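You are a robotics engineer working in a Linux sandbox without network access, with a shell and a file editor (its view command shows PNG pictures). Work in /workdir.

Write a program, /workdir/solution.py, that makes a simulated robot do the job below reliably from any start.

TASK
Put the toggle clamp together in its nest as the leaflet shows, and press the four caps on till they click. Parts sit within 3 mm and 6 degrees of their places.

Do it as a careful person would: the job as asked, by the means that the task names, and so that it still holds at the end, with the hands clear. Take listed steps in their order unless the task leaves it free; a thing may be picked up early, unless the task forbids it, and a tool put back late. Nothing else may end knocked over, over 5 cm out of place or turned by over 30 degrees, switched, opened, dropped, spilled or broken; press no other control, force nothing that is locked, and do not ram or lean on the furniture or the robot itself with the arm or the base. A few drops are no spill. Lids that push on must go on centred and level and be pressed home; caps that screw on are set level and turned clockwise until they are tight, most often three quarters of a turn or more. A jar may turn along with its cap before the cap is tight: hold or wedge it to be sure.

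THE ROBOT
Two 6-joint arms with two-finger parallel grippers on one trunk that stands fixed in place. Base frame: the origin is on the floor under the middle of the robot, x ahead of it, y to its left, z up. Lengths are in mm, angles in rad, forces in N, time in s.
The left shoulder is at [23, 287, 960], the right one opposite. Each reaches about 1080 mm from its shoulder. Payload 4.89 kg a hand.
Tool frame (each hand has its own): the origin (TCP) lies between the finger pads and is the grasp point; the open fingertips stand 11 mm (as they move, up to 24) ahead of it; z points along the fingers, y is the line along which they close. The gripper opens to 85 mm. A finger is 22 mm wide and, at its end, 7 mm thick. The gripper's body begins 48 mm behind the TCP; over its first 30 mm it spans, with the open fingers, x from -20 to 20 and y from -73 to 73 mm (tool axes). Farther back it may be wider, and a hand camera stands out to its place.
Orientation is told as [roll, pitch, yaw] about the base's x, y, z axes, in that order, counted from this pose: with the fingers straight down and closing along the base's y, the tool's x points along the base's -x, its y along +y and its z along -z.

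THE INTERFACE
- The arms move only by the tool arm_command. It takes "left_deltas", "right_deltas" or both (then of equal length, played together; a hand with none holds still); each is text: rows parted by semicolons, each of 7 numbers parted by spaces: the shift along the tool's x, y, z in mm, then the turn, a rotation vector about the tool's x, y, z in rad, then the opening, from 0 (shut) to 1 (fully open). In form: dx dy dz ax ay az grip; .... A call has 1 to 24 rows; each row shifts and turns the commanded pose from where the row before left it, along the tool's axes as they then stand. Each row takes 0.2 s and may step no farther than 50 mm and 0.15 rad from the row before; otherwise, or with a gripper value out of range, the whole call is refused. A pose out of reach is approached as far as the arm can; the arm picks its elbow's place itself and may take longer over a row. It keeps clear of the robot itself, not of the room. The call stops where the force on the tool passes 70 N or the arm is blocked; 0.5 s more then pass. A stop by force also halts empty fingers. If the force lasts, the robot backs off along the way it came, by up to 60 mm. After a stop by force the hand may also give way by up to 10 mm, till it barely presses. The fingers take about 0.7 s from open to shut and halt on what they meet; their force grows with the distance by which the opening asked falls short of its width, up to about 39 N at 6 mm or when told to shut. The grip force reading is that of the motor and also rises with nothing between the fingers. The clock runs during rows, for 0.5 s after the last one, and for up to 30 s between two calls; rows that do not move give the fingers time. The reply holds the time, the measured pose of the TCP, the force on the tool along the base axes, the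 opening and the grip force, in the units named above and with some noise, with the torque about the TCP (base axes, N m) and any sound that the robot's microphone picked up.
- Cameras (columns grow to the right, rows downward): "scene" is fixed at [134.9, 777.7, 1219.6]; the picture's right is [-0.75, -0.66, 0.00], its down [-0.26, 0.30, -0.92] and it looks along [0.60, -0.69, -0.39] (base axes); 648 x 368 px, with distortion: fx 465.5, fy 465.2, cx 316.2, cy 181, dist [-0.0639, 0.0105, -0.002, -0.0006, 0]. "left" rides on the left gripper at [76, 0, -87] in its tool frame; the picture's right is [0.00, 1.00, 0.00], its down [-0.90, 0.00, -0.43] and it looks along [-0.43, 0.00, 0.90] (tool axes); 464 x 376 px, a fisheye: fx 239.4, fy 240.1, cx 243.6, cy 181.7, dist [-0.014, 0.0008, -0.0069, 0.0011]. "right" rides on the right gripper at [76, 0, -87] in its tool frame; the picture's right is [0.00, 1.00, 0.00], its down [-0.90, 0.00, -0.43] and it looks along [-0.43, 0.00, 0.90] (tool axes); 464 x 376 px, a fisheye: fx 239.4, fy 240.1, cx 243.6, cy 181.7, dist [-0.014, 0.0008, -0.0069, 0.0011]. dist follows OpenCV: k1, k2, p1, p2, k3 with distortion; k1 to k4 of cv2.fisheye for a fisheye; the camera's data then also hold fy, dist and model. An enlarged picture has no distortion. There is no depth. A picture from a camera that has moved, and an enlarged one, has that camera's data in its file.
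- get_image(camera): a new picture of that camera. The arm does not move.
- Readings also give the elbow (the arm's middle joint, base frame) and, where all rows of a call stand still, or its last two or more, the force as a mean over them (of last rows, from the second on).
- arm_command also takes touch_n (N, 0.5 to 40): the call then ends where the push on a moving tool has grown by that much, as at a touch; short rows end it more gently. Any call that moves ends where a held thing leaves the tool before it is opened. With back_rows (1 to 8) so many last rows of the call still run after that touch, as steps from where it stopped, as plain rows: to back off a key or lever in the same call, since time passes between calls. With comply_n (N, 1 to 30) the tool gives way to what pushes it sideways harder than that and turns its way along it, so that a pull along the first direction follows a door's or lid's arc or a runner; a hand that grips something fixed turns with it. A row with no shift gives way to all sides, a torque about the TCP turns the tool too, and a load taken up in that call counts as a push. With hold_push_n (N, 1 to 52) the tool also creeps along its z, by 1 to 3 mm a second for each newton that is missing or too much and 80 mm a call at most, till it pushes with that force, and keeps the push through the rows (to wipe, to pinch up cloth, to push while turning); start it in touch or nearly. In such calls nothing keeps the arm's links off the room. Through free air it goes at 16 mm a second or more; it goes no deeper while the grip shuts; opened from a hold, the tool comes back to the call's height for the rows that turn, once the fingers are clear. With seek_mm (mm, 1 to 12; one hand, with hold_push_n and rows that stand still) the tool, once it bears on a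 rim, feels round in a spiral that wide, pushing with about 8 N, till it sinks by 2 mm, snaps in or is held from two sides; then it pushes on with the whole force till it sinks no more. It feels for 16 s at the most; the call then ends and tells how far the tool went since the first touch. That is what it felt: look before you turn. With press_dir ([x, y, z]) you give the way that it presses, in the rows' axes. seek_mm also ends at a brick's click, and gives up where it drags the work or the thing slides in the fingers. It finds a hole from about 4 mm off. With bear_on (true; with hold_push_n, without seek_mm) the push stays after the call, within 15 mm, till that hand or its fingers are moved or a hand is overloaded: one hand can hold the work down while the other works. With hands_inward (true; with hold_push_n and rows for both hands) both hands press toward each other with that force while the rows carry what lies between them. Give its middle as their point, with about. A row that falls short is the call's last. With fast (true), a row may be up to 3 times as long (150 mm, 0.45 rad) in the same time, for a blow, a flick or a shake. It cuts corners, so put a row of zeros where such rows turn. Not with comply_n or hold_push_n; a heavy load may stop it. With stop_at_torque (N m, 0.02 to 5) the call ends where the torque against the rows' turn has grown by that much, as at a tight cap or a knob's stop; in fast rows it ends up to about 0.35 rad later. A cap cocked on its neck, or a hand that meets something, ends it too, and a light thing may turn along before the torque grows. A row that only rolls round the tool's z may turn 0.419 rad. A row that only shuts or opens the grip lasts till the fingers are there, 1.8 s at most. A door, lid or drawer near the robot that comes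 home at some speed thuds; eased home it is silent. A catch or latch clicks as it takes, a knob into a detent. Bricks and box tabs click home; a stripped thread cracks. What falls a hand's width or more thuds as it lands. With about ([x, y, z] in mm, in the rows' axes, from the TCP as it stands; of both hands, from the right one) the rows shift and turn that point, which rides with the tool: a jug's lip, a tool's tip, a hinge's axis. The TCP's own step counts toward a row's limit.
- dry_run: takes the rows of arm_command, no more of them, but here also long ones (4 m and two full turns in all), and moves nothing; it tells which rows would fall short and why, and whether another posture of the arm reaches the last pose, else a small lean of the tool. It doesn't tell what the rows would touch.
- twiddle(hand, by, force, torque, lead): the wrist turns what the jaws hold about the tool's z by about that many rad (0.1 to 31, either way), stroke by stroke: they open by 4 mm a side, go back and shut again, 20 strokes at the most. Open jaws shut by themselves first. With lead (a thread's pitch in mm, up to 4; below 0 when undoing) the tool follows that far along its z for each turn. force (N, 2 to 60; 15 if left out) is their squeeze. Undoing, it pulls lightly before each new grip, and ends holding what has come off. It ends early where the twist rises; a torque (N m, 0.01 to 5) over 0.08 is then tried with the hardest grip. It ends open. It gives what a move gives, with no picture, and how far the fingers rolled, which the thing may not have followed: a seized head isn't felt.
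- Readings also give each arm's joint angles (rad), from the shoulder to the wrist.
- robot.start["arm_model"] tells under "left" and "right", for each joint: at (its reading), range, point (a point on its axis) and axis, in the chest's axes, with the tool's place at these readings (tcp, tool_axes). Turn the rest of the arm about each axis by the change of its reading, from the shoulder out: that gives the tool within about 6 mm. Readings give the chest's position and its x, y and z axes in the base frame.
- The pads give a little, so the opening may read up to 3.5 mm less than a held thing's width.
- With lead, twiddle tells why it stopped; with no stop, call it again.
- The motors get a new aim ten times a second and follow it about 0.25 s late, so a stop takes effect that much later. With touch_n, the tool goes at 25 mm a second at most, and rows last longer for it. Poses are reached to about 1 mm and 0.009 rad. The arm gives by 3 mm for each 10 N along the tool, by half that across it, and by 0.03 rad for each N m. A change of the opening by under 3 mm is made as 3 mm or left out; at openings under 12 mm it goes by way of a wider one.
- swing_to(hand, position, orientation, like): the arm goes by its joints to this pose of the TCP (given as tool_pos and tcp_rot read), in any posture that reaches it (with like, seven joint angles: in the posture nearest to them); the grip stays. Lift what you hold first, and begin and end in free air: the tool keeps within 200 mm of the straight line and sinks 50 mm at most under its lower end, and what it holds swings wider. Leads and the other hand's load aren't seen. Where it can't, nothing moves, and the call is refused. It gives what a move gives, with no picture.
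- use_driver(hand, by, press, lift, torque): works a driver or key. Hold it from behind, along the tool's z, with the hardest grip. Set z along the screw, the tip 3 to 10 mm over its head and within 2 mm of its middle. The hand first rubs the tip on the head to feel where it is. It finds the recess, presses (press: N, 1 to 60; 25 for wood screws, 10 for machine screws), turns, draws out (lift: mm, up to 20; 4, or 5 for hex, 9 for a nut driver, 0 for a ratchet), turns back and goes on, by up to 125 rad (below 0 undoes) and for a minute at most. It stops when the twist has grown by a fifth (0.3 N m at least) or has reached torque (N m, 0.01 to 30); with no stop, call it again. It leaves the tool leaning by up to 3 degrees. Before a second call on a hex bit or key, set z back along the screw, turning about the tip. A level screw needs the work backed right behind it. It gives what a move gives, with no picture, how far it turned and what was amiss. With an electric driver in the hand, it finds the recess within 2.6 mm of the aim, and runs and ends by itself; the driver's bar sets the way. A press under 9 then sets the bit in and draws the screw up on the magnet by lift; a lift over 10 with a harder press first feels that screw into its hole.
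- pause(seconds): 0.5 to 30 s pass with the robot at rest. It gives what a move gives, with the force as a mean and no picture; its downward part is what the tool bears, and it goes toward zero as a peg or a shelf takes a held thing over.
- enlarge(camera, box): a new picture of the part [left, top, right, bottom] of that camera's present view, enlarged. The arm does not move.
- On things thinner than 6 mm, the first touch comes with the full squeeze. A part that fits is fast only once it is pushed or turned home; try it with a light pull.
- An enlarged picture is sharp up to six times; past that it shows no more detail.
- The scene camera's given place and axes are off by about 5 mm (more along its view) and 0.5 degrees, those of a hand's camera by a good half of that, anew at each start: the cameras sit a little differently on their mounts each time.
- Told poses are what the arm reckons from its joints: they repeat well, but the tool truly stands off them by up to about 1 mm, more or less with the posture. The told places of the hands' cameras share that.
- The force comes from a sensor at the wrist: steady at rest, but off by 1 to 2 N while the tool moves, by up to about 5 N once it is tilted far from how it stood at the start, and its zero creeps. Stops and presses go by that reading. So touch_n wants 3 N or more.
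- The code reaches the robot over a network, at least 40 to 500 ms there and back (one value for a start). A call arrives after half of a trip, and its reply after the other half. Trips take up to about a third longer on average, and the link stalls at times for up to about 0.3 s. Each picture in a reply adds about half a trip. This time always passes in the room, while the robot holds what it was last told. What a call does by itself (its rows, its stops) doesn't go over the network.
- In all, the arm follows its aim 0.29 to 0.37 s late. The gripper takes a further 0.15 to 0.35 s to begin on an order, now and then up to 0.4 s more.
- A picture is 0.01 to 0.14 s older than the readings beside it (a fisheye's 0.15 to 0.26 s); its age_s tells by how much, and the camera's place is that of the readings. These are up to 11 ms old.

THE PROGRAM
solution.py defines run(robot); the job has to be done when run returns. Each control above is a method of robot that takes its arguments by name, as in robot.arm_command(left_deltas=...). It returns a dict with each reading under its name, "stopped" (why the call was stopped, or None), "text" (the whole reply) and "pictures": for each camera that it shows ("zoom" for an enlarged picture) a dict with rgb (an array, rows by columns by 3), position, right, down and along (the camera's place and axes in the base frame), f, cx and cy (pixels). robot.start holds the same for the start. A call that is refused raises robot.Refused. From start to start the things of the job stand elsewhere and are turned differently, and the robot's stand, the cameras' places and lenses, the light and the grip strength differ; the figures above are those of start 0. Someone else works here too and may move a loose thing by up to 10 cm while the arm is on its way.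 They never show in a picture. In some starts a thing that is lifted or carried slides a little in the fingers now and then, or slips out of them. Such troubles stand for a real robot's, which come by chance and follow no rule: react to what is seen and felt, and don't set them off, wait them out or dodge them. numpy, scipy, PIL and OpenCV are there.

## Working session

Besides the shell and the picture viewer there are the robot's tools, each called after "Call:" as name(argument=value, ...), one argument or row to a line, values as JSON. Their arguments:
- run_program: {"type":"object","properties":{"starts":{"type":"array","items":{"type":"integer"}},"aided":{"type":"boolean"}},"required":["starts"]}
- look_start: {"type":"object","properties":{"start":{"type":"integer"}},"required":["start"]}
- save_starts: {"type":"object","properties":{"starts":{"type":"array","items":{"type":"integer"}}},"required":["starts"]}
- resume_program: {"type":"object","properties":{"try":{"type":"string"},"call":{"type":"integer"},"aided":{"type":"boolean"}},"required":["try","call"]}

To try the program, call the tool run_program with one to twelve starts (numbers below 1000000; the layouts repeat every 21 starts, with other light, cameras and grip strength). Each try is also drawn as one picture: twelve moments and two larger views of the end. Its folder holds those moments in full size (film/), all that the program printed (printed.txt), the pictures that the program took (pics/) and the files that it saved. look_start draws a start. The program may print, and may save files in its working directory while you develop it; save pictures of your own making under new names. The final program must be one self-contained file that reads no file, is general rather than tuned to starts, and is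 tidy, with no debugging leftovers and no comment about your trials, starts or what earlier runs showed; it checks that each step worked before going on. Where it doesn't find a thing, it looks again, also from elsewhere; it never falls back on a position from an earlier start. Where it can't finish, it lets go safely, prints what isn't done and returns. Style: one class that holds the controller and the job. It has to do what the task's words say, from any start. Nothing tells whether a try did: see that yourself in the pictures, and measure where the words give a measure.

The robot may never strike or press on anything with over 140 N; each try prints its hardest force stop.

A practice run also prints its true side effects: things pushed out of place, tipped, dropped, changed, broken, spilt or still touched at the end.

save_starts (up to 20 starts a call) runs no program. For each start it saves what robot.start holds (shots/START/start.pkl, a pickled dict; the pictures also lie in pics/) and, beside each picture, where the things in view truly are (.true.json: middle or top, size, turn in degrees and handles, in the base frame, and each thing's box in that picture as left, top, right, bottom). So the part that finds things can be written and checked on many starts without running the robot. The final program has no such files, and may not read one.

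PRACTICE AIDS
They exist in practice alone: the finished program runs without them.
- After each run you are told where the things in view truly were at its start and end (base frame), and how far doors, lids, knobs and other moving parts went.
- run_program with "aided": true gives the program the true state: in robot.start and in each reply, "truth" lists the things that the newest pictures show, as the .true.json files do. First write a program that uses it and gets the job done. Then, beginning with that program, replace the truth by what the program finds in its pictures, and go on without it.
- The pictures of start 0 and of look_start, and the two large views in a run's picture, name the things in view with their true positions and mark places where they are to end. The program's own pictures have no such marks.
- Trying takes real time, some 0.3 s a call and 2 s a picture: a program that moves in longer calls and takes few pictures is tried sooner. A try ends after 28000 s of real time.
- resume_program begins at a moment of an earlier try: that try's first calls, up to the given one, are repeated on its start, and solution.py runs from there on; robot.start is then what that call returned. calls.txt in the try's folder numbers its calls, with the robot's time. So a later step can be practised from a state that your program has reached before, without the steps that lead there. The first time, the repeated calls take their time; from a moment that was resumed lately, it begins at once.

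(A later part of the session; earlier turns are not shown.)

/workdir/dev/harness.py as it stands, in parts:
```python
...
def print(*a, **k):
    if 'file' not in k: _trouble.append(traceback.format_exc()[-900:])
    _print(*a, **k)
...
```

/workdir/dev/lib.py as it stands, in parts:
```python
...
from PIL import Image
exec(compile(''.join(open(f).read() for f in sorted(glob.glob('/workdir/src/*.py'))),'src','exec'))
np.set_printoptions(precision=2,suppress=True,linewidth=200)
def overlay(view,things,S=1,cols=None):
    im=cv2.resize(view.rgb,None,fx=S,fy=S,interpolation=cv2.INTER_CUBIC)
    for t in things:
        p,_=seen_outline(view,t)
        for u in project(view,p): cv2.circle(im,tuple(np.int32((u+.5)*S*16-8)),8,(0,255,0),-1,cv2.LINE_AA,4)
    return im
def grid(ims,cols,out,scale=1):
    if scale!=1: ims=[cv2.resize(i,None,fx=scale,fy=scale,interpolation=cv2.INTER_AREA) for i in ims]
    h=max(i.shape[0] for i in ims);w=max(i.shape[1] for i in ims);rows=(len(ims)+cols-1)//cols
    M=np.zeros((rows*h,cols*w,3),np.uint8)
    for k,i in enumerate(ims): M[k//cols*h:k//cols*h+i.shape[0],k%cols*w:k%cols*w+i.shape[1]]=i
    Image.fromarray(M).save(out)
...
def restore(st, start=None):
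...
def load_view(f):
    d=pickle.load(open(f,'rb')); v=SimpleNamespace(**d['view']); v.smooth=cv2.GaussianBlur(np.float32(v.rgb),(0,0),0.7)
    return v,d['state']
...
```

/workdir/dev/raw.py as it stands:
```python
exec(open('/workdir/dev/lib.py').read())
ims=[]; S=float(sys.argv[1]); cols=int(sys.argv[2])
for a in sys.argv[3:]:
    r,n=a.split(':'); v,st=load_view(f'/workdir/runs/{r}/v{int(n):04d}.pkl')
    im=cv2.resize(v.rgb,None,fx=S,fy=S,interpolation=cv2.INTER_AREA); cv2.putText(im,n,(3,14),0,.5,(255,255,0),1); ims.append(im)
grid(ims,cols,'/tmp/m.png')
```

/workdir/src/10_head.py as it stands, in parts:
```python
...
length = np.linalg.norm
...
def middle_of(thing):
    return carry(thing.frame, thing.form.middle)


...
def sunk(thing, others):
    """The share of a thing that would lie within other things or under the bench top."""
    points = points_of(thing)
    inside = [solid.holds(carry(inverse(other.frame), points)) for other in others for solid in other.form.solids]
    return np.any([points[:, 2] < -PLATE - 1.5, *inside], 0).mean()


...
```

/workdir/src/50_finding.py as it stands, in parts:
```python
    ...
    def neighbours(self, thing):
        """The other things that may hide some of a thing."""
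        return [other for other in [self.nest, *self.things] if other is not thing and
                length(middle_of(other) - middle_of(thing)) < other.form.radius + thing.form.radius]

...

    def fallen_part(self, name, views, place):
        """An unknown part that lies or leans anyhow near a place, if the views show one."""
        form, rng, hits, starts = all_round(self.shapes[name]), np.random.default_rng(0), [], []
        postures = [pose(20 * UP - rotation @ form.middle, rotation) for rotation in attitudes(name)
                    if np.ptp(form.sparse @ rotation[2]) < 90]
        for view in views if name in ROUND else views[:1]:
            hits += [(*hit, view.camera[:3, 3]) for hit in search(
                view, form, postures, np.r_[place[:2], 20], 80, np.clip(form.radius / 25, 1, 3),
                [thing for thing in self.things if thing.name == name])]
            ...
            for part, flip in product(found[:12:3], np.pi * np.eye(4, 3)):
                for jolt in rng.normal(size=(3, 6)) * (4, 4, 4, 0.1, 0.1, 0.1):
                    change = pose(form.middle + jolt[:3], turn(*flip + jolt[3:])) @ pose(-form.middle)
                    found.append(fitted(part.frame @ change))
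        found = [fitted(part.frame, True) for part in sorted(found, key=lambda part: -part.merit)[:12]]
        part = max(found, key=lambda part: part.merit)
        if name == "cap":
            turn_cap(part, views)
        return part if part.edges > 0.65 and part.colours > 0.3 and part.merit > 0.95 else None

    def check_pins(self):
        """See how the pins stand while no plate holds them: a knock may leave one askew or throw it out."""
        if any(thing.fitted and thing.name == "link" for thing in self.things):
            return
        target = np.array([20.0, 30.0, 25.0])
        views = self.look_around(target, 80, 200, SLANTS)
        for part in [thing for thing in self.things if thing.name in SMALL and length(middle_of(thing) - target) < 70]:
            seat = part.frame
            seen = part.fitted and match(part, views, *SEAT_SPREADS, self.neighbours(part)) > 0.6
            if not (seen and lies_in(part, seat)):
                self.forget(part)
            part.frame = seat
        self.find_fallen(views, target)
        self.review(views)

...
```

Call:
run_program(
  starts=[105,106,113,123,128,129,130,135,140,143],
  aided=true,
)

```text
start 105: the program ran to its end; ended at 1344 s after 528 calls; force stops 0; side effects: none; picture: runs/019_start105/film.png
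truly, at the start (base frame, mm): pivot pin middle [855.0, -235.0, 766.0], turned -61.0 degrees; pivot pin middle [980.0, -284.0, 758.0], turned -113.0 degrees; pivot pin middle [818.0, -292.0, 766.0], turned -51.0 degrees; pivot pin middle [628.0, -10.0, 758.0], turned 136.0 degrees; lower base cheek middle [765.0, 451.0, 742.0], turned 77.0 degrees; toggle link middle [894.0, -340.0, 760.0], turned -91.0 degrees; bronze bush middle [612.0, -211.0, 746.0], turned 164.0 degrees; upper base cheek middle [915.0, 306.0, 773.0], turned -86.0 degrees; toggle link middle [893.0, -392.0, 760.0], turned -91.0 degrees; bronze bush middle [816.0, -354.0, 754.0], turned -177.0 degrees; clamp arm middle [685.0, 431.0, 746.0], turned 7.0 degrees; clamp handle middle [658.0, -457.0, 749.0], turned -110.0 degrees; clamp spindle middle [658.0, 247.0, 748.0], turned 17.0 degrees; push cap middle [693.0, -327.0, 746.0], turned 83.0 degrees; push cap middle [607.0, -55.0, 746.0], turned 178.0 degrees; push cap middle [629.0, -250.0, 746.0], turned -113.0 degrees
truly, at the end (base frame, mm): pivot pin middle [822.0, 21.0, 779.0], turned -34.0 degrees; pivot pin middle [854.0, -30.0, 779.0], turned -111.0 degrees; pivot pin middle [856.0, 20.0, 779.0], turned -34.0 degrees; pivot pin middle [788.0, 20.0, 779.0], turned 131.0 degrees; lower base cheek middle [819.0, -5.0, 762.0], turned -90.0 degrees; toggle link middle [839.0, 21.0, 770.0], turned -93.0 degrees; bronze bush middle [789.0, 20.0, 778.0], turned -175.0 degrees; upper base cheek middle [820.0, -5.0, 794.0], turned -90.0 degrees; toggle link middle [839.0, 20.0, 786.0], turned -92.0 degrees; bronze bush middle [855.0, -30.0, 778.0], turned -152.0 degrees; clamp arm middle [855.0, -47.0, 778.0], turned -90.0 degrees; clamp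 handle middle [805.0, 82.0, 778.0], turned -90.0 degrees; clamp spindle middle [827.0, -110.0, 778.0], turned -90.0 degrees; push cap middle [854.0, -30.0, 795.0], turned 106.0 degrees; push cap middle [788.0, 20.0, 795.0], turned -164.0 degrees; push cap middle [856.0, 20.0, 795.0], turned -89.0 degrees
The clamp is assembled and its four caps have clicked.

start 106: the program ran to its end; ended at 1898 s after 723 calls; force stops 0; side effects: none; picture: runs/019_start106/film.png
truly, at the start (base frame, mm): pivot pin middle [606.0, -95.0, 758.0], turned -101.0 degrees; pivot pin middle [627.0, -168.0, 758.0], turned 123.0 degrees; pivot pin middle [826.0, -80.0, 766.0], turned -98.0 degrees; pivot pin middle [843.0, -212.0, 766.0], turned 140.0 degrees; lower base cheek middle [909.0, 394.0, 757.0], turned 140.0 degrees; toggle link middle [881.0, -316.0, 760.0], turned -95.0 degrees; bronze bush middle [601.0, -52.0, 746.0], turned 27.0 degrees; upper base cheek middle [864.0, 254.0, 773.0], turned -97.0 degrees; toggle link middle [877.0, -368.0, 760.0], turned -95.0 degrees; bronze bush middle [826.0, -8.0, 754.0], turned -129.0 degrees; clamp arm middle [680.0, 119.0, 746.0], turned 94.0 degrees; clamp handle middle [689.0, -289.0, 749.0], turned -90.0 degrees; clamp spindle middle [705.0, 321.0, 748.0], turned -25.0 degrees; push cap middle [964.0, -32.0, 746.0], turned -5.0 degrees; push cap middle [699.0, -30.0, 746.0], turned -177.0 degrees; push cap middle [1003.0, -245.0, 746.0], turned -151.0 degrees
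truly, at the end (base frame, mm): pivot pin middle [856.0, 20.0, 779.0], turned -97.0 degrees; pivot pin middle [855.0, -30.0, 779.0], turned 123.0 degrees; pivot pin middle [788.0, 20.0, 779.0], turned -98.0 degrees; pivot pin middle [821.0, 21.0, 779.0], turned 145.0 degrees; lower base cheek middle [819.0, -5.0, 762.0], turned -90.0 degrees; toggle link middle [839.0, 20.0, 770.0], turned -91.0 degrees; bronze bush middle [854.0, -30.0, 778.0], turned 17.0 degrees; upper base cheek middle [819.0, -5.0, 794.0], turned -90.0 degrees; toggle link middle [839.0, 20.0, 786.0], turned -91.0 degrees; bronze bush middle [789.0, 20.0, 778.0], turned -102.0 degrees; clamp arm middle [854.0, -46.0, 778.0], turned -91.0 degrees; clamp handle middle [806.0, 82.0, 778.0], turned -91.0 degrees; clamp spindle middle [824.0, -110.0, 778.0], turned -90.0 degrees; push cap middle [821.0, 21.0, 795.0], turned 20.0 degrees; push cap middle [788.0, 20.0, 795.0], turned -163.0 degrees; push cap middle [856.0, 20.0, 795.0], turned -171.0 degrees
The clamp is assembled and its four caps have clicked.

start 113: the program ran to its end; ended at 2288 s after 811 calls; force stops 0; side effects: none; picture: runs/019_start113/film.png
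truly, at the start (base frame, mm): pivot pin middle [599.0, -275.0, 758.0], turned 16.0 degrees; pivot pin middle [840.0, -549.0, 758.0], turned 148.0 degrees; pivot pin middle [662.0, -296.0, 758.0], turned -152.0 degrees; pivot pin middle [600.0, -112.0, 758.0], turned 176.0 degrees; lower base cheek middle [680.0, 143.0, 742.0], turned -2.0 degrees; toggle link middle [874.0, -398.0, 760.0], turned -91.0 degrees; upper base cheek middle [883.0, 243.0, 773.0], turned -95.0 degrees; toggle link middle [873.0, -450.0, 760.0], turned -91.0 degrees; bronze bush middle [791.0, -371.0, 754.0], turned 135.0 degrees; clamp arm middle [779.0, 276.0, 746.0], turned -83.0 degrees; clamp handle middle [640.0, -437.0, 749.0], turned -91.0 degrees; clamp spindle middle [641.0, 273.0, 748.0], turned -19.0 degrees; push cap middle [692.0, -4.0, 746.0], turned -25.0 degrees; push cap middle [936.0, -218.0, 746.0], turned 104.0 degrees; push cap middle [692.0, -245.0, 746.0], turned -126.0 degrees; push cap middle [840.0, -97.0, 754.0], turned 139.0 degrees
truly, at the end (base frame, mm): pivot pin middle [856.0, -30.0, 779.0], turned 45.0 degrees; pivot pin middle [854.0, -81.0, 779.0], turned -124.0 degrees; pivot pin middle [821.0, -29.0, 779.0], turned -135.0 degrees; pivot pin middle [788.0, -30.0, 779.0], turned -169.0 degrees; lower base cheek middle [819.0, -56.0, 762.0], turned -90.0 degrees; toggle link middle [838.0, -30.0, 770.0], turned -90.0 degrees; upper base cheek middle [792.0, 45.0, 797.0], turned -97.0 degrees; toggle link middle [839.0, -30.0, 786.0], turned 88.0 degrees; bronze bush middle [788.0, -31.0, 778.0], turned -150.0 degrees; clamp arm middle [854.0, -97.0, 778.0], turned -90.0 degrees; clamp handle middle [804.0, 31.0, 778.0], turned -90.0 degrees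; clamp spindle middle [641.0, 273.0, 748.0], turned -19.0 degrees; push cap middle [692.0, -4.0, 746.0], turned -25.0 degrees; push cap middle [936.0, -218.0, 746.0], turned 104.0 degrees; push cap middle [692.0, -245.0, 746.0], turned -126.0 degrees; push cap middle [659.0, -75.0, 746.0], turned 93.0 degrees
Trouble: no upper cheek is to be seen.
", line 1981, in g
    if _count[0] > 1000 or time.time() - _w0 > 3900: raise KeyError('too long')
                                                     ^^^^^^^^^^^^^^^^^^^^^^^^^^
KeyError: 'too long'

start 123: the program ran to its end; ended at 1517 s after 638 calls; force stops 0; side effects: none; picture: runs/019_start123/film.png
truly, at the start (base frame, mm): pivot pin middle [614.0, -405.0, 758.0], turned -151.0 degrees; pivot pin middle [881.0, -179.0, 758.0], turned 137.0 degrees; pivot pin middle [838.0, 76.0, 766.0], turned 110.0 degrees; pivot pin middle [948.0, -105.0, 758.0], turned 96.0 degrees; lower base cheek middle [816.0, 492.0, 758.0], turned -161.0 degrees; toggle link middle [913.0, -367.0, 760.0], turned -98.0 degrees; bronze bush middle [686.0, -158.0, 746.0], turned -67.0 degrees; upper base cheek middle [867.0, 315.0, 773.0], turned -83.0 degrees; toggle link middle [905.0, -418.0, 760.0], turned -98.0 degrees; bronze bush middle [713.0, -219.0, 746.0], turned -86.0 degrees; clamp arm middle [656.0, 115.0, 746.0], turned -155.0 degrees; clamp handle middle [662.0, -331.0, 749.0], turned -165.0 degrees; clamp spindle middle [642.0, 335.0, 748.0], turned 8.0 degrees; push cap middle [644.0, -151.0, 746.0], turned 1.0 degrees; push cap middle [696.0, 20.0, 746.0], turned -175.0 degrees; push cap middle [917.0, -296.0, 754.0], turned -103.0 degrees
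truly, at the end (base frame, mm): pivot pin middle [854.0, -30.0, 779.0], turned -144.0 degrees; pivot pin middle [788.0, 20.0, 779.0], turned 101.0 degrees; pivot pin middle [821.0, 21.0, 779.0], turned 100.0 degrees; lower base cheek middle [819.0, -4.0, 762.0], turned -90.0 degrees; toggle link middle [839.0, 20.0, 770.0], turned -91.0 degrees; bronze bush middle [788.0, 20.0, 778.0], turned -60.0 degrees; upper base cheek middle [819.0, -5.0, 794.0], turned -90.0 degrees; toggle link middle [839.0, 21.0, 786.0], turned -92.0 degrees; bronze bush middle [855.0, -30.0, 778.0], turned -84.0 degrees; clamp arm middle [856.0, -47.0, 778.0], turned -89.0 degrees; clamp handle middle [805.0, 81.0, 778.0], turned -90.0 degrees; clamp spindle middle [828.0, -110.0, 778.0], turned -90.0 degrees; push cap middle [856.0, 20.0, 795.0], turned 19.0 degrees; push cap middle [788.0, 20.0, 795.0], turned -30.0 degrees; push cap middle [854.0, -30.0, 795.0], turned -142.0 degrees; push cap middle [821.0, 21.0, 795.0], turned -121.0 degrees
The clamp is assembled and its four caps have clicked.

start 128: the program ran to its end; ended at 1476 s after 578 calls; force stops 0; side effects: none; picture: runs/019_start128/film.png
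truly, at the start (base frame, mm): pivot pin middle [932.0, -46.0, 758.0], turned -173.0 degrees; pivot pin middle [821.0, -440.0, 758.0], turned 91.0 degrees; pivot pin middle [660.0, -406.0, 758.0], turned -35.0 degrees; pivot pin middle [925.0, -103.0, 758.0], turned -76.0 degrees; lower base cheek middle [774.0, 300.0, 742.0], turned 4.0 degrees; toggle link middle [893.0, -328.0, 760.0], turned -90.0 degrees; bronze bush middle [743.0, -218.0, 747.0], turned 89.0 degrees; upper base cheek middle [890.0, 281.0, 773.0], turned -88.0 degrees; toggle link middle [893.0, -380.0, 760.0], turned -90.0 degrees; bronze bush middle [842.0, -170.0, 746.0], turned -70.0 degrees; clamp arm middle [610.0, 295.0, 746.0], turned 106.0 degrees; clamp handle middle [662.0, -19.0, 749.0], turned -158.0 degrees; clamp spindle middle [688.0, 359.0, 748.0], turned -6.0 degrees; push cap middle [659.0, -140.0, 746.0], turned 128.0 degrees; push cap middle [993.0, -283.0, 746.0], turned -101.0 degrees; push cap middle [701.0, -121.0, 746.0], turned 75.0 degrees
truly, at the end (base frame, mm): pivot pin middle [856.0, 20.0, 779.0], turned 144.0 degrees; pivot pin middle [854.0, -30.0, 779.0], turned -12.0 degrees; pivot pin middle [821.0, 21.0, 779.0], turned -79.0 degrees; lower base cheek middle [819.0, -4.0, 762.0], turned -90.0 degrees; toggle link middle [839.0, 21.0, 786.0], turned 88.0 degrees; bronze bush middle [854.0, -30.0, 778.0], turned 29.0 degrees; upper base cheek middle [819.0, -4.0, 794.0], turned -90.0 degrees; toggle link middle [839.0, 21.0, 770.0], turned 88.0 degrees; bronze bush middle [788.0, 21.0, 778.0], turned -115.0 degrees; clamp arm middle [854.0, -46.0, 778.0], turned -91.0 degrees; clamp handle middle [805.0, 82.0, 778.0], turned -90.0 degrees; clamp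 spindle middle [825.0, -109.0, 778.0], turned -90.0 degrees; push cap middle [856.0, 20.0, 795.0], turned 107.0 degrees; push cap middle [854.0, -30.0, 795.0], turned -88.0 degrees; push cap middle [788.0, 20.0, 795.0], turned -66.0 degrees; push cap middle [821.0, 21.0, 795.0], turned -51.0 degrees
The clamp is assembled and its four caps have clicked.

start 129: the program ran to its end; ended at 1883 s after 690 calls; force stops 0; side effects: none; picture: runs/019_start129/film.png
truly, at the start (base frame, mm): pivot pin middle [850.0, -187.0, 758.0], turned -163.0 degrees; pivot pin middle [849.0, -93.0, 766.0], turned 26.0 degrees; pivot pin middle [865.0, -270.0, 766.0], turned -156.0 degrees; pivot pin middle [611.0, -387.0, 758.0], turned 79.0 degrees; lower base cheek middle [811.0, 437.0, 756.0], turned 152.0 degrees; toggle link middle [891.0, -340.0, 760.0], turned -90.0 degrees; bronze bush middle [799.0, 7.0, 754.0], turned 92.0 degrees; upper base cheek middle [763.0, 309.0, 773.0], turned -93.0 degrees; toggle link middle [891.0, -392.0, 760.0], turned -90.0 degrees; bronze bush middle [716.0, -211.0, 746.0], turned 111.0 degrees; clamp arm middle [608.0, 239.0, 746.0], turned -71.0 degrees; clamp handle middle [644.0, 40.0, 749.0], turned -44.0 degrees; clamp spindle middle [677.0, 308.0, 748.0], turned 2.0 degrees; push cap middle [807.0, -76.0, 754.0], turned 140.0 degrees; push cap middle [656.0, -316.0, 746.0], turned -82.0 degrees; push cap middle [610.0, -444.0, 746.0], turned 172.0 degrees
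truly, at the end (base frame, mm): pivot pin middle [788.0, 20.0, 779.0], turned -22.0 degrees; pivot pin middle [856.0, 20.0, 779.0], turned -129.0 degrees; pivot pin middle [853.0, -30.0, 779.0], turned 101.0 degrees; lower base cheek middle [818.0, -5.0, 762.0], turned -90.0 degrees; toggle link middle [838.0, 20.0, 770.0], turned -91.0 degrees; upper base cheek middle [781.0, 231.0, 762.0], turned -77.0 degrees; toggle link middle [838.0, 21.0, 786.0], turned -91.0 degrees; bronze bush middle [853.0, -30.0, 778.0], turned 114.0 degrees; clamp arm middle [853.0, -46.0, 778.0], turned -91.0 degrees; clamp handle middle [804.0, 82.0, 778.0], turned -90.0 degrees; clamp spindle middle [677.0, 308.0, 748.0], turned 2.0 degrees; push cap middle [638.0, -70.0, 746.0], turned 147.0 degrees; push cap middle [656.0, -316.0, 746.0], turned -82.0 degrees; push cap middle [610.0, -444.0, 746.0], turned 172.0 degrees
Trouble: no upper cheek is to be seen.
Trouble: no upper cheek is to be seen.
Trouble: the left arm did not get through (it fell short).
Not done: fit the upper cheek, fit the cap, fit the cap, fit the cap, fit the cap, fit the spindle.

start 130: the program ran to its end; ended at 1450 s after 614 calls; force stops 0; side effects: none; picture: runs/019_start130/film.png
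truly, at the start (base frame, mm): pivot pin middle [854.0, -64.0, 766.0], turned -157.0 degrees; pivot pin middle [732.0, -61.0, 758.0], turned -157.0 degrees; pivot pin middle [1046.0, -437.0, 758.0], turned -10.0 degrees; pivot pin middle [864.0, -373.0, 766.0], turned 12.0 degrees; lower base cheek middle [827.0, 490.0, 758.0], turned 83.0 degrees; toggle link middle [943.0, -328.0, 760.0], turned -90.0 degrees; bronze bush middle [883.0, 43.0, 754.0], turned -12.0 degrees; upper base cheek middle [916.0, 328.0, 773.0], turned -79.0 degrees; toggle link middle [943.0, -380.0, 760.0], turned -90.0 degrees; bronze bush middle [742.0, -117.0, 746.0], turned -82.0 degrees; clamp arm middle [742.0, 91.0, 746.0], turned 76.0 degrees; clamp handle middle [752.0, -323.0, 749.0], turned -94.0 degrees; clamp spindle middle [782.0, 246.0, 748.0], turned 17.0 degrees; push cap middle [962.0, -18.0, 746.0], turned 87.0 degrees; push cap middle [976.0, -449.0, 746.0], turned 27.0 degrees; push cap middle [713.0, -167.0, 746.0], turned 56.0 degrees
truly, at the end (base frame, mm): pivot pin middle [838.0, 20.0, 779.0], turned 170.0 degrees; pivot pin middle [871.0, 21.0, 779.0], turned -139.0 degrees; pivot pin middle [904.0, -30.0, 779.0], turned 30.0 degrees; pivot pin middle [906.0, 20.0, 779.0], turned 33.0 degrees; lower base cheek middle [869.0, -5.0, 762.0], turned -90.0 degrees; toggle link middle [889.0, 20.0, 770.0], turned -92.0 degrees; upper base cheek middle [869.0, -5.0, 794.0], turned -90.0 degrees; toggle link middle [889.0, 20.0, 786.0], turned 88.0 degrees; bronze bush middle [905.0, -30.0, 778.0], turned -89.0 degrees; clamp arm middle [905.0, -47.0, 778.0], turned -90.0 degrees; clamp handle middle [855.0, 82.0, 778.0], turned -90.0 degrees; clamp spindle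 middle [875.0, -110.0, 778.0], turned 90.0 degrees; push cap middle [838.0, 20.0, 795.0], turned 7.0 degrees; push cap middle [904.0, -30.0, 795.0], turned 102.0 degrees; push cap middle [906.0, 20.0, 795.0], turned 56.0 degrees; push cap middle [871.0, 21.0, 795.0], turned -15.0 degrees
The clamp is assembled and its four caps have clicked.

start 135: the program ran to its end; ended at 1305 s after 570 calls; force stops 0; side effects: none; picture: runs/019_start135/film.png
truly, at the start (base frame, mm): pivot pin middle [741.0, 2.0, 758.0], turned 158.0 degrees; pivot pin middle [898.0, -46.0, 766.0], turned -74.0 degrees; pivot pin middle [755.0, -336.0, 758.0], turned -69.0 degrees; pivot pin middle [700.0, -407.0, 758.0], turned 166.0 degrees; lower base cheek middle [1029.0, 397.0, 745.0], turned -121.0 degrees; toggle link middle [943.0, -328.0, 760.0], turned -90.0 degrees; bronze bush middle [656.0, -77.0, 746.0], turned 57.0 degrees; upper base cheek middle [907.0, 263.0, 773.0], turned -105.0 degrees; toggle link middle [943.0, -380.0, 760.0], turned -90.0 degrees; bronze bush middle [840.0, -189.0, 746.0], turned -152.0 degrees; clamp arm middle [710.0, 116.0, 746.0], turned 41.0 degrees; clamp handle middle [710.0, -204.0, 749.0], turned -119.0 degrees; clamp spindle middle [776.0, 377.0, 748.0], turned -23.0 degrees; push cap middle [879.0, 4.0, 754.0], turned -163.0 degrees; push cap middle [1078.0, -399.0, 746.0], turned 149.0 degrees; push cap middle [993.0, -57.0, 746.0], turned -86.0 degrees
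truly, at the end (base frame, mm): pivot pin middle [871.0, 21.0, 779.0], turned 148.0 degrees; pivot pin middle [906.0, 20.0, 779.0], turned -36.0 degrees; pivot pin middle [904.0, -30.0, 779.0], turned -169.0 degrees; lower base cheek middle [869.0, -5.0, 762.0], turned -90.0 degrees; toggle link middle [889.0, 21.0, 770.0], turned -92.0 degrees; bronze bush middle [839.0, 21.0, 778.0], turned 65.0 degrees; upper base cheek middle [870.0, -5.0, 794.0], turned -90.0 degrees; toggle link middle [889.0, 21.0, 786.0], turned -92.0 degrees; bronze bush middle [905.0, -30.0, 778.0], turned 129.0 degrees; clamp arm middle [904.0, -46.0, 778.0], turned -91.0 degrees; clamp handle middle [855.0, 82.0, 778.0], turned -90.0 degrees; clamp spindle middle [875.0, -110.0, 778.0], turned -89.0 degrees; push cap middle [838.0, 20.0, 795.0], turned 120.0 degrees; push cap middle [904.0, -30.0, 795.0], turned 172.0 degrees; push cap middle [871.0, 21.0, 795.0], turned -82.0 degrees; push cap middle [906.0, 20.0, 795.0], turned 179.0 degrees
The clamp is assembled and its four caps have clicked.

start 140: the program ran to its end; ended at 1724 s after 741 calls; force stops 0; side effects: none; picture: runs/019_start140/film.png
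truly, at the start (base frame, mm): pivot pin middle [931.0, -261.0, 758.0], turned -95.0 degrees; pivot pin middle [719.0, -463.0, 745.0], turned 118.0 degrees; pivot pin middle [758.0, -530.0, 758.0], turned 102.0 degrees; pivot pin middle [651.0, -309.0, 758.0], turned -139.0 degrees; lower base cheek middle [939.0, 345.0, 745.0], turned 45.0 degrees; toggle link middle [887.0, -420.0, 760.0], turned -88.0 degrees; upper base cheek middle [896.0, 177.0, 773.0], turned -92.0 degrees; toggle link middle [888.0, -472.0, 760.0], turned -88.0 degrees; bronze bush middle [687.0, -465.0, 746.0], turned 67.0 degrees; clamp arm middle [812.0, 217.0, 746.0], turned -88.0 degrees; clamp handle middle [652.0, -367.0, 749.0], turned 177.0 degrees; clamp spindle middle [643.0, 214.0, 748.0], turned 18.0 degrees; push cap middle [618.0, -56.0, 746.0], turned 140.0 degrees; push cap middle [911.0, -550.0, 746.0], turned 48.0 degrees
truly, at the end (base frame, mm): pivot pin middle [856.0, -80.0, 779.0], turned -53.0 degrees; pivot pin middle [854.0, -130.0, 779.0], turned 145.0 degrees; pivot pin middle [821.0, -79.0, 779.0], turned -126.0 degrees; lower base cheek middle [819.0, -105.0, 762.0], turned -90.0 degrees; toggle link middle [839.0, -80.0, 770.0], turned 88.0 degrees; upper base cheek middle [819.0, -105.0, 794.0], turned -91.0 degrees; toggle link middle [839.0, -80.0, 786.0], turned -92.0 degrees; bronze bush middle [854.0, -130.0, 778.0], turned 38.0 degrees; clamp arm middle [854.0, -147.0, 778.0], turned -90.0 degrees; clamp handle middle [806.0, -18.0, 778.0], turned -90.0 degrees; clamp spindle middle [825.0, -211.0, 778.0], turned -90.0 degrees; push cap middle [821.0, -79.0, 795.0], turned 131.0 degrees; push cap middle [788.0, -80.0, 795.0], turned 60.0 degrees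; push cap middle [856.0, -80.0, 795.0], turned -15.0 degrees; push cap middle [854.0, -130.0, 795.0], turned 106.0 degrees
The clamp is assembled and its four caps have clicked.

start 143: the program ran to its end; ended at 1072 s after 517 calls; force stops 0; side effects: none; picture: runs/019_start143/film.png
truly, at the start (base frame, mm): pivot pin middle [509.0, -554.0, 758.0], turned -31.0 degrees; pivot pin middle [737.0, -688.0, 758.0], turned 24.0 degrees; pivot pin middle [719.0, -645.0, 758.0], turned -22.0 degrees; pivot pin middle [641.0, -565.0, 766.0], turned -138.0 degrees; lower base cheek middle [801.0, -521.0, 751.0], turned -18.0 degrees; toggle link middle [499.0, -833.0, 760.0], turned -141.0 degrees; bronze bush middle [669.0, -588.0, 754.0], turned 167.0 degrees; upper base cheek middle [957.0, -363.0, 773.0], turned -131.0 degrees; toggle link middle [459.0, -866.0, 760.0], turned -141.0 degrees; bronze bush middle [596.0, -614.0, 754.0], turned 116.0 degrees; clamp arm middle [916.0, -236.0, 746.0], turned -128.0 degrees; clamp handle middle [341.0, -603.0, 749.0], turned -126.0 degrees; clamp spindle middle [792.0, -207.0, 748.0], turned -35.0 degrees; push cap middle [759.0, -659.0, 746.0], turned 13.0 degrees; push cap middle [468.0, -510.0, 746.0], turned 174.0 degrees; push cap middle [534.0, -458.0, 746.0], turned 180.0 degrees
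truly, at the end (base frame, mm): pivot pin middle [689.0, -589.0, 779.0], turned -33.0 degrees; pivot pin middle [726.0, -555.0, 779.0], turned 32.0 degrees; pivot pin middle [702.0, -530.0, 779.0], turned -58.0 degrees; pivot pin middle [678.0, -507.0, 779.0], turned -64.0 degrees; lower base cheek middle [682.0, -547.0, 762.0], turned -135.0 degrees; toggle link middle [714.0, -543.0, 770.0], turned -137.0 degrees; bronze bush middle [678.0, -508.0, 778.0], turned -163.0 degrees; upper base cheek middle [682.0, -547.0, 794.0], turned -135.0 degrees; toggle link middle [714.0, -543.0, 786.0], turned 44.0 degrees; bronze bush middle [690.0, -589.0, 778.0], turned 125.0 degrees; clamp arm middle [678.0, -601.0, 778.0], turned -135.0 degrees; clamp handle middle [733.0, -476.0, 778.0], turned -135.0 degrees; clamp spindle middle [613.0, -625.0, 778.0], turned -135.0 degrees; push cap middle [702.0, -530.0, 795.0], turned -24.0 degrees; push cap middle [726.0, -555.0, 795.0], turned 180.0 degrees; push cap middle [678.0, -507.0, 795.0], turned 165.0 degrees
The clamp is assembled and its four caps have clicked.
```

```bash
cd /workdir; for s in 113 129; do echo "=== $s"; W=190 dev/lg 019_start$s | grep -E "PLAN|INJECTED|LOST|FALLEN|FAILED|NOT SEATED|TROUBLE|DRAGGED|STOCK|LOOK FOR|STEP upper" | tail -32 | cut -c1-200; done
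```

```text
=== 113
460 STOCK - [('bush', -219, 103, 3)] + []
466 STOCK - [('lower cheek', -62, 48, 29)] + [('upper cheek', -62, 47, 30), ('bush', -215, 59, 17)]
474 FALLEN upper cheek near [-33. 87. 0.] (array([-62.3, 47.5, 49.]), array([-0.01, 0.01, 1.]), '0.81 0.90 1.36')
476 STOCK - [('bush', -215, 59, 17)] + [('cap', -13, 50, 8)]
494 LOST upper cheek [-65. 1. 109.] 0.0
494 PICK FAILED 0.0
504 FALLEN upper cheek near [-62. 49. 0.] None
504 STEP upper cheek [0. 0. 36.]
504 LOOK FOR {'upper cheek': -1}
540 FALLEN upper cheek near [-64. 14. 0.] None
550 FALLEN upper cheek near [-52. 14. -0.] None
573 STOCK - [] + [('cap', 24, 56, 8)]
581 FALLEN upper cheek near [-75. 13. 0.] None
591 FALLEN upper cheek near [-73. 11. -0.] None
621 STOCK - [('cap', 26, 55, 8)] + []
632 FALLEN upper cheek near [-74. 10. 0.] None
634 STOCK - [] + [('bush', -211, 100, 17)]
642 FALLEN upper cheek near [-70. 10. -0.] None
652 FALLEN upper cheek near [26. 55. 8.] None
652 TROUBLE ['Traceback (most recent call last):\n File "solution.py", line 1948, in attempt\n task()\n ~~~~^^\n File "solution.py", line 1912, in assemble\n mishaps = 0 if self.fit_part(nam
674 STOCK - [('bush', -211, 100, 17)] + []
674 STEP upper cheek [0. 0. 36.]
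674 LOOK FOR {'upper cheek': -1}
685 FALLEN upper cheek near [-213. 100. 17.] None
719 FALLEN upper cheek near [-64. 15. -0.] None
729 FALLEN upper cheek near [-49. 14. -0.] None
752 STOCK - [] + [('cap', -43, 20, 8), ('cap', 24, 57, 8)]
760 FALLEN upper cheek near [-76. 12. -0.] None
770 FALLEN upper cheek near [-73. 11. -0.] None
800 STOCK - [('cap', 26, 55, 8)] + []
803 STOCK - [] + [('cap', 82, 58, 8)]
811 FALLEN upper cheek near [-74. 10. -0.] None
=== 129
274 LOST handle [29. -105. 118.] 0.0
274 PICK FAILED 0.0
277 STOCK - [] + [('handle', 22, -168, 1)]
329 INJECTED LIFT link 28 0.0
330 LOST link [411. 102. 109.] 0.0
330 PICK FAILED 0.0
332 STOCK - [] + [('link', 411, 103, 11)]
351 STEP upper cheek [0. 0. 36.]
367 INJECTED DROP upper cheek 222 0.0
367 LOST upper cheek [32. -17. 108.] 0.0
374 NOT SEATED upper cheek [0. 0.3 -15.7] [-0.4 -0.2 -0.3] 0.67
384 FALLEN upper cheek near [25. 30. 0.] None
384 STEP upper cheek [0. 0. 36.]
384 LOOK FOR {'upper cheek': -1}
410 STOCK - [] + [('lower cheek', -214, -9, 4)]
418 FALLEN upper cheek near [-197. -9. 0.] None
428 FALLEN upper cheek near [-195. 7. 0.] None
449 STOCK - [('lower cheek', -213, -9, 8)] + [('lower cheek', -217, -8, 0)]
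481 TROUBLE ['Traceback (most recent call last):\n File "solution.py", line 1948, in attempt\n task()\n ~~~~^^\n File "solution.py", line 1912, in assemble\n mishaps = 0 if self.fit_part(nam
502 STEP upper cheek [0. 0. 36.]
502 LOOK FOR {'lower cheek': 1, 'upper cheek': -1}
529 STOCK - [] + [('cap', 83, 53, 8)]
535 STOCK - [('cap', 83, 53, 8)] + []
551 FALLEN upper cheek near [-196. -7. 0.] None
561 FALLEN upper cheek near [-196. -10. 0.] None
563 STOCK - [] + [('cap', 23, 47, 8)]
571 FALLEN upper cheek near [82. 55. 8.] None
593 STOCK - [('lower cheek', -213, -9, 3)] + [('lower cheek', -216, -8, -1)]
625 TROUBLE ['Traceback (most recent call last):\n File "solution.py", line 1948, in attempt\n task()\n ~~~~^^\n File "solution.py", line 1912, in assemble\n mishaps = 0 if self.fit_part(nam
646 STEP upper cheek [0. 0. 36.]
646 LOOK FOR {'lower cheek': 1, 'upper cheek': -1}
687 TROUBLE [' ~~~~~~~~~~~^^^^^^^\n File "solution.py", line 2007, in outer\n r = inner(self, *a, **k)\n File "solution.py", line 1376, in survey\n views = [self.overlook(tile, sight) for ti
```

```bash
cd /workdir; for s in 105 106 123 128 130 135 140 143; do echo "=== $s"; W=130 dev/lg 019_start$s | grep -E "INJECTED|LOST|FAILED|NOT SEATED|TROUBLE|DRAGGED|NO CLICK|UNCLEAR" | cut -c1-110 | tr '\n' '|'; echo; done; cat runs/019_start129/printed.txt
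```

```text
=== 105
149 INJECTED TUMBLE lower cheek 0.55 0.0|149 LOST lower cheek [-415. -2. 117.] 0.0|251 INJECTED TUMBLE handle 1.1 0.0|251 LOST handle [477. -116. 126.] 0.0|301 INJECTED TUMBLE arm 1.1 0.0|301 LOST arm [-409. -107. 127.] 0.0|359 INJECTED DROP upper cheek 60 0.0|359 LOST upper cheek [32. -17. 108.] 0.0|366 NOT SEATED upper cheek [0.3 0.7 -15.2] [-1.2 0.9 -1.] 0.71|
=== 106
163 INJECTED DROP lower cheek 50 0.0|163 LOST lower cheek [18. -2. 109.] 0.0|170 NOT SEATED lower cheek [0.5 -0. -0.6] [0.3 -0.3 -0.4] 0.19|329 INJECTED TUMBLE arm -1.1 0.0|329 LOST arm [-100. -108. 125.] 0.0|393 INJECTED DROP link 40 0.0|393 LOST link [-1. 50. 107.] 0.0|400 NOT SEATED link [-0.2 -0.7 -15.7] [-0.7 0.6 -0.2] 0.99|407 DRAGGED link right [63. 94. 45.] [21. 21. 0.]|424 DRAGGED link right [68. 80. 76.] [0. 30. 0.]|503 INJECTED TUMBLE upper cheek 0.55 0.0|503 LOST upper cheek [-233. 28. 110.] 0.0|522 DRAGGED upper cheek left [-230. 71. 47.] [30. 0. 0.]|542 DRAGGED upper cheek left [-211. 78. 49.] [30. 0. 0.]|561 DRAGGED upper cheek left [-191. 75. 49.] [30. 0. 0.]|
=== 123
148 INJECTED DROP lower cheek 25 0.0|148 LOST lower cheek [18. -2. 109.] 0.0|155 NOT SEATED lower cheek [-0.4 -2. 10.2] [-4.5 5.2 0.1] 0.19|323 INJECTED DROP handle 30 0.0|323 LOST handle [0. 8. 108.] 0.0|330 NOT SEATED handle [0.2 0.2 -1.3] [-0.1 0.2 0.2] 0.26|535 INJECTED DROP cap 30 0.0|535 LOST cap [-18. 41. 105.] 0.0|
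=== 128
193 INJECTED DROP link 105 0.0|193 LOST link [-1. 49. 107.] 0.0|200 NOT SEATED link [0.3 -0. -2.5] [0.1 -0. 0.1] 0.53|235 PINPOINT FAILED [0. 0. -0.7] [-0. -0. 0.] 0.52 z 3.1|235 REACH FAILED [-1.3 -0.3 11.7]|236 PICK FAILED 20.5|321 INJECTED LIFT arm 42 0.0|322 LOST arm [-274. -178. 109.] 0.0|322 PICK FAILED 0.0|354 DRAGGED link right [89. 120. 24.] [0. 30. 0.]|392 INJECTED LIFT upper cheek 30 0.0|393 LOST upper cheek [-251. 54. 118.] 0.0|393 PICK FAILED 0.0|429 INJECTED DROP cap 109 0.0|429 LOST cap [0. 3. 109.] 0.0|506 INJECTED LIFT cap 15 0.0|507 LOST cap [160. -131. 109.] 0.0|507 PICK FAILED 0.0|
=== 130
91 INJECTED DROP pin 13 0.0|91 LOST pin [0. -0. 109.] 0.0|98 NOT SEATED pin [0.6 0.4 -0.9] [0.2 -0.2 0.] 0.35|168 INJECTED LIFT pin 17 0.0|169 LOST pin [81. -107. 110.] 0.0|169 PICK FAILED 0.0|269 INJECTED LIFT link 4 0.0|270 LOST link [348. 105. 110.] 0.0|270 PICK FAILED 0.0|438 PINPOINT FAILED [-0. 0. -0.3] [-0. 0. -0.] 0.71 z -8.0|438 REACH FAILED [-0.7 -0.5 9.4]|439 PICK FAILED 22.4|452 INJECTED DROP cap 228 0.0|452 LOST cap [-1. -5. 110.] 0.0|586 INJECTED LIFT spindle 40 0.0|587 LOST spindle [-212. -51. 111.] 0.0|587 PICK FAILED 0.0|
=== 135
199 INJECTED LIFT link 20 0.0|200 LOST link [347. 105. 110.] 0.0|200 PICK FAILED 0.0|277 INJECTED LIFT handle 41 0.0|278 LOST handle [272. -166. 109.] 0.0|278 PICK FAILED 0.0|335 INJECTED LIFT link 6 0.0|336 LOST link [401. 106. 110.] 0.0|336 PICK FAILED 0.0|406 INJECTED DROP cap 193 0.0|406 LOST cap [1. 2. 109.] 0.0|456 PINPOINT FAILED [-0. -0. 0.] [0. 0. 0.] 0.5 z -0.0|456 REACH FAILED [0.1 -0.7 10.3]|457 PICK FAILED 21.6|473 INJECTED DROP cap 64 0.0|473 LOST cap [0. 68. 110.] 0.0|
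=== 140
178 INJECTED DROP lower cheek 94 0.0|178 LOST lower cheek [14. -2. 113.] 0.0|185 NOT SEATED lower cheek [-0.1 -0.1 -1.6] [-0.2 0.2 -0.] 0.2|248 INJECTED LIFT link 42 0.0|249 LOST link [342. 97. 118.] 0.0|249 PICK FAILED 0.0|289 INJECTED LIFT bush 32 0.0|290 LOST bush [28. -151. 108.] 0.0|290 PICK FAILED 0.0|298 PINPOINT FAILED [-0.2 -0.1 -0.2] [0. -0. 0.] 0.5 z 3.8|298 REACH FAILED [-0.6 0.3 11.]|299 PICK FAILED 19.7|337 INJECTED DROP bush 243 0.0|337 LOST bush [50. 66. 109.] 0.0|344 NOT SEATED bush [0.6 2.5 -0.9] [-4. -0.5 -1.3] 0.38|481 INJECTED LIFT upper cheek 55 0.0|482 LOST upper cheek [-252. 62. 145.] 0.0|482 PICK FAILED 0.0|
=== 143
116 INJECTED LIFT pin 13 0.0|117 LOST pin [67. 127. 108.] 0.0|117 PICK FAILED 0.0|211 INJECTED LIFT link 33 0.0|212 LOST link [358. 106. 110.] 0.0|212 PICK FAILED 0.0|250 INJECTED LIFT bush 20 0.0|251 LOST bush [16. -101. 108.] 0.0|251 PICK FAILED 0.0|294 PINPOINT FAILED [-0. 0. -0.1] [-0.1 -0.1 -0.] 0.56 z -5.2|294 REACH FAILED [0.2 0.8 10.7]|295 PICK FAILED 29.6|350 INJECTED DROP link 29 0.0|350 LOST link [-0. 47. 108.] 0.0|357 NOT SEATED link [0.6 -0.5 -11.8] [-9.8 -0.9 1.7] 0.66|431 INJECTED DROP cap 46 0.0|431 LOST cap [-1. 33. 108.] 0.0|
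Trouble: no upper cheek is to be seen.
Trouble: no upper cheek is to be seen.
Trouble: the left arm did not get through (it fell short).
Not done: fit the upper cheek, fit the cap, fit the cap, fit the cap, fit the cap, fit the spindle.
```

```bash
cd /workdir; export OMP_NUM_THREADS=1 OPENBLAS_NUM_THREADS=1; ls runs/019_start113/v0{49,50}* runs/019_start129/v04[12]* | tr '\n' ' '; python dev/raw.py 0.8 4 019_start113:498 019_start113:500 019_start113:502 019_start113:504 019_start129:412 019_start129:414 019_start129:416 019_start129:418; W=170 dev/lg 019_start113 474 500;  W=1000 dev/lg 019_start129 680 690
```

```text
runs/019_start113/v0490.pkl runs/019_start113/v0496.pkl runs/019_start113/v0498.pkl runs/019_start113/v0500.pkl runs/019_start113/v0502.pkl runs/019_start113/v0504.pkl runs/019_start113/v0508.pkl runs/019_start129/v0410.pkl runs/019_start129/v0412.pkl runs/019_start129/v0414.pkl runs/019_start129/v0416.pkl runs/019_start129/v0418.pkl runs/019_start129/v0420.pkl runs/019_start129/v0422.pkl runs/019_start129/v0424.pkl runs/019_start129/v0426.pkl runs/019_start129/v0428.pkl 474 FALLEN upper cheek near [-33. 87. 0.] (array([-62.3, 47.5, 49.]), array([-0.01, 0.01, 1.]), '0.81 0.90 1.36')
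476 STOCK - [('bush', -215, 59, 17)] + [('cap', -13, 50, 8)]
486 MOVE upper cheek right cost 1.1 fall 0 from [-62. 46. 49.] tilts [1, 0]
490 pinpoint [0.1 1.3 -0.] [-2.3 -0.9 0.2] 0.79 z 39.6
492 reached [0.8 0.2 0.2]
494 REPLY {} | stopped in row 5 (right hand): the held thing left the tool; the commanded pose is now the measured one
494 LOST upper cheek [-65. 1. 109.] 0.0
494 PICK FAILED 0.0
 File "solution.py", line 2118, in run
 c.run()
 ~~~~~^^
 File "solution.py", line 1957, in run
 any(self.attempt(self.let_go, self.survey, self.assemble) for _ in range(2))
 ~~~^^^^^^^^^^^^^^^^^^^^^^^^^^^^^^^^^^^^^^^^^^^^^^^^^^^^^^^^^^^^^^^^^^^^^^^^^
 File "solution.py", line 1957, in <genexpr>
 any(self.attempt(self.let_go, self.survey, self.assemble) for _ in range(2))
 ~~~~~~~~~~~~^^^^^^^^^^^^^^^^^^^^^^^^^^^^^^^^^^^^^^^^^
 File "solution.py", line 2007, in outer
 r = inner(self, *a, **k)
 File "solution.py", line 1948, in attempt
 task()
 ~~~~^^
 File "solution.py", line 1912, in assemble
 mishaps = 0 if self.fit_part(name, self.arm_shift() @ seat if name == "spindle" else seat) else mishaps + 1
 ~~~~~~~~~~~~~^^^^^^^^^^^^^^^^^^^^^^^^^^^^^^^^^^^^^^^^^^^^^^^^^^^^^^^^^^^^^^
 File "solution.py", line 2007, in outer
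 r = inner(self, *a, **k)
 File "solution.py", line 1873, in fit_part
 part, move = self.next_move(name, seat, detours == 0)
 ~~~~~~~~~~~~~~^^^^^^^^^^^^^^^^^^^^^^^^^^
 File "solution.py", line 1858, in next_move
 if not self.look_for(lambda: bool(self.loose(name))):
 ~~~~~~~~~~~~~^^^^^^^^^^^^^^^^^^^^^^^^^^^^^^^^
 File "solution.py", line 2007, in outer
 r = inner(self, *a, **k)
 File "solution.py", line 1484, in look_for
 self.find_lost()
 ~~~~~~~~~~~~~~^^
 File "solution.py", line 1455, in find_lost
 self.review([self.overlook(place)])
 ~~~~~~~~~~~~~^^^^^^^
 File "solution.py", line 1372, in overlook
 return self.go_and_look(self.best_hand(point, 380, **wishes), point, 150, 380, **wishes)
 ~~~~~~~~~~~~~~~~^^^^^^^^^^^^^^^^^^^^^^^^^^^^^^^^^^^^^^^^^^^^^^^^^^^^^^^^^^^^^^^^^
 File "solution.py", line 1053, in go_and_look
 self.travel(hand, tool)
 ~~~~~~~~~~~^^^^^^^^^^^^
 File "solution.py", line 2060, in _dropping_travel
 return _travel(self, hand, goal)
 File "solution.py", line 963, in travel
 stopped = self.send(mover, poses[:24])
 File "solution.py", line 897, in send
 return self.command(hand, inverse([self.base[hand] @ self.aim[hand], *poses[:-1]]) @ np.array(poses), **options)
 ~~~~~~~~~~~~^^^^^^^^^^^^^^^^^^^^^^^^^^^^^^^^^^^^^^^^^^^^^^^^^^^^^^^^^^^^^^^^^^^^^^^^^^^^^^^^^^^^^^^^^^^^^
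 File "solution.py", line 886, in command
 self.readings = self.robot.arm_command(**{f"{hand}_deltas": text}, **options)
 ~~~~~~~~~~~~~~~~~~~~~~^^^^^^^^^^^^^^^^^^^^^^^^^^^^^^^^^^^^^^^
 File "solution.py", line 1981, in g
 if _count[0] > 1000 or time.time() - _w0 > 3900: raise KeyError('too long')
 ^^^^^^^^^^^^^^^^^^^^^^^^^^
KeyError: 'too long'

687 REPLY {} | left hand out of reach, approached as far as the arm can: row 6 (row 6: the arm would meet the other arm; short by 7.0 mm and 0.0 rad)
687 TROUBLE [' ~~~~~~~~~~~^^^^^^^\n File "solution.py", line 2007, in outer\n r = inner(self, *a, **k)\n File "solution.py", line 1376, in survey\n views = [self.overlook(tile, sight) for tile in self.tiles()]\n ~~~~~~~~~~~~~^^^^^^^^^^^^^\n File "solution.py", line 1372, in overlook\n return self.go_and_look(self.best_hand(point, 380, **wishes), point, 150, 380, **wishes)\n ~~~~~~~~~~~~~~~~^^^^^^^^^^^^^^^^^^^^^^^^^^^^^^^^^^^^^^^^^^^^^^^^^^^^^^^^^^^^^^^^^\n File "solution.py", line 1053, in go_and_look\n self.travel(hand, tool)\n ~~~~~~~~~~~^^^^^^^^^^^^\n File "solution.py", line 2060, in _dropping_travel\n return _travel(self, hand, goal)\n File "solution.py", line 967, in travel\n raise RuntimeError(f"the {mover} arm did not get through ({stopped or \'it fell short\'})")\nRuntimeError: the left arm did not get through (it fell short)\n']
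690 END
```

View /tmp/m.png

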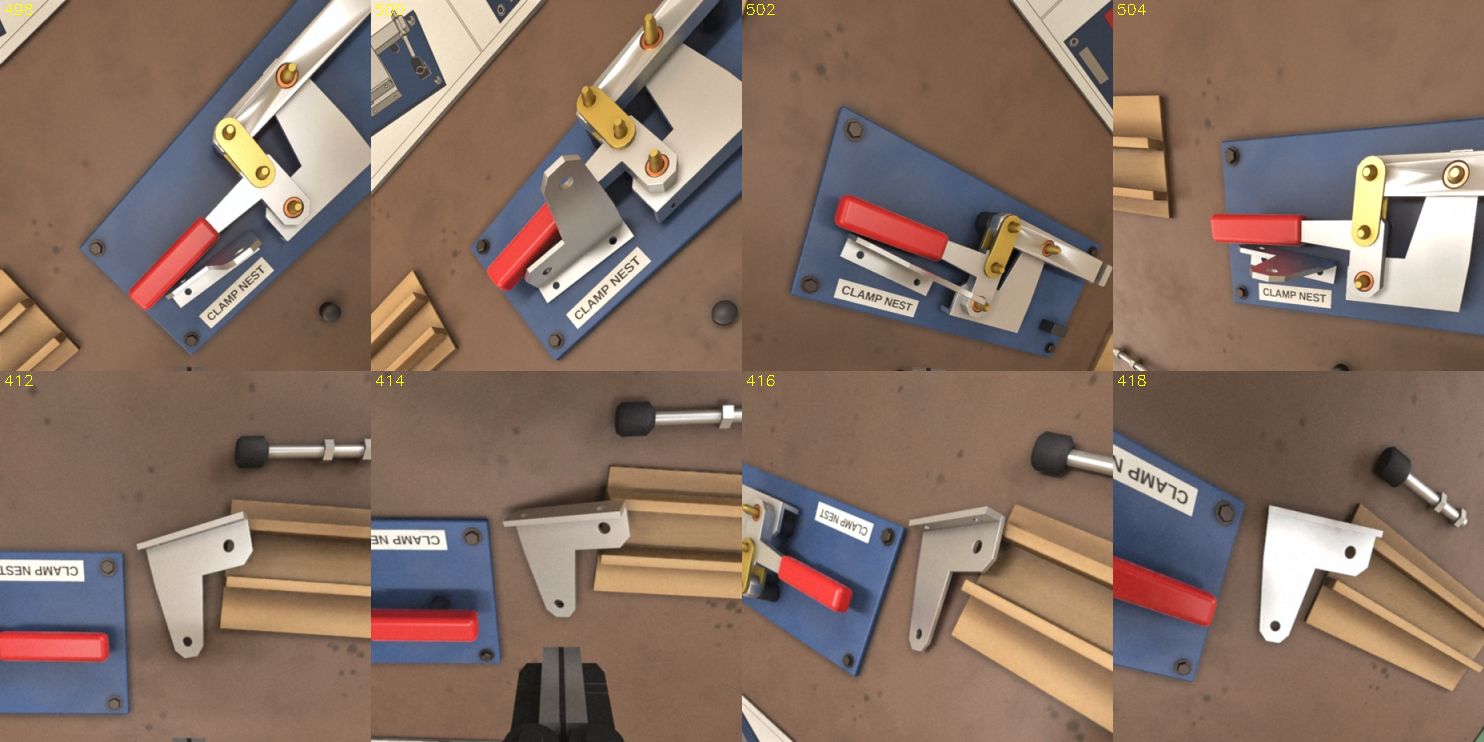

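```bash
cd /workdir; export OMP_NUM_THREADS=1 OPENBLAS_NUM_THREADS=1; cat > /tmp/e7.py <<'EOF'
exec(open('/workdir/dev/lib.py').read())
import inspect
r,name=sys.argv[1],sys.argv[2]; calls=[int(a) for a in sys.argv[3].split(',')]; place=np.array(eval(sys.argv[4]),float)
vs=[load_view(f'runs/{r}/v{n:04d}.pkl') for n in calls]; c=restore(vs[-1][1]); views=[v for v,_ in vs]
print([(t.name,middle_of(t).round()) for t in c.things if not t.fitted])
src=''.join(open(f).read() for f in sorted(glob.glob('/workdir/src/*.py')))
a=src.index('    def fallen_part('); b=src.index('    def check_pins')
import textwrap
body=textwrap.dedent(src[a:b]).replace("    return part if","    for p in sorted(found,key=lambda p:-p.merit)[:4]: print('  ',middle_of(p),p.frame[2,:3],'%.2f %.2f %.2f'%(p.edges,p.colours,p.merit), sunk(p,self.neighbours(p)))\n    global BEST; BEST=part\n    return part if")
exec(body); t=time.time(); p=fallen_part(c,name,views,place); print(p is not None,time.time()-t)
grid([overlay(v,[BEST]+[t for t in c.things if t.name in ('rest','board') or not t.fitted and length(middle_of(t)-place)<100],0.9) for v in views],4,'/tmp/m.png')
EOF
python /tmp/e7.py 019_start129 "upper cheek" 412,414,416,418 "(-197,-9,0)"; tail -8 runs/019_start129/calls.txt | cut -c1-300; grep -l "other arm" runs/*/log.txt
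```

```text
[('rest', array([-349.,  -22.,    4.])), ('board', array([342.,  48.,   1.])), ('cap', array([ 337., -132.,   -1.])), ('cap', array([ 465., -178.,   -2.])), ('cap', array([315., 276.,  -2.])), ('cap', array([  90., -150.,   -2.])), ('lower cheek', array([-214.,   -9.,    4.])), ('spindle', array([-288., -110.,    1.]))]
   [-211.21   -6.27   14.99] [-0.32 -0.04  0.95] 0.86 0.72 0.83 0.231029810298103
   [-211.21   -6.27   14.99] [-0.32 -0.04  0.95] 0.86 0.72 0.83 0.231029810298103
   [-211.21   -6.27   14.99] [-0.32 -0.04  0.95] 0.86 0.72 0.83 0.231029810298103
   [-211.21   -6.27   14.99] [-0.32 -0.04  0.95] 0.86 0.72 0.83 0.231029810298103
False 25.15305805206299
683 1868.4 s arm_command
684 1868.8 s enlarge
685 1871.3 s arm_command
686 1871.6 s enlarge
687 1874.0 s arm_command
688 1879.9 s arm_command
689 1881.3 s arm_command
690 1882.7 s arm_command
runs/019_start129/log.txt
```

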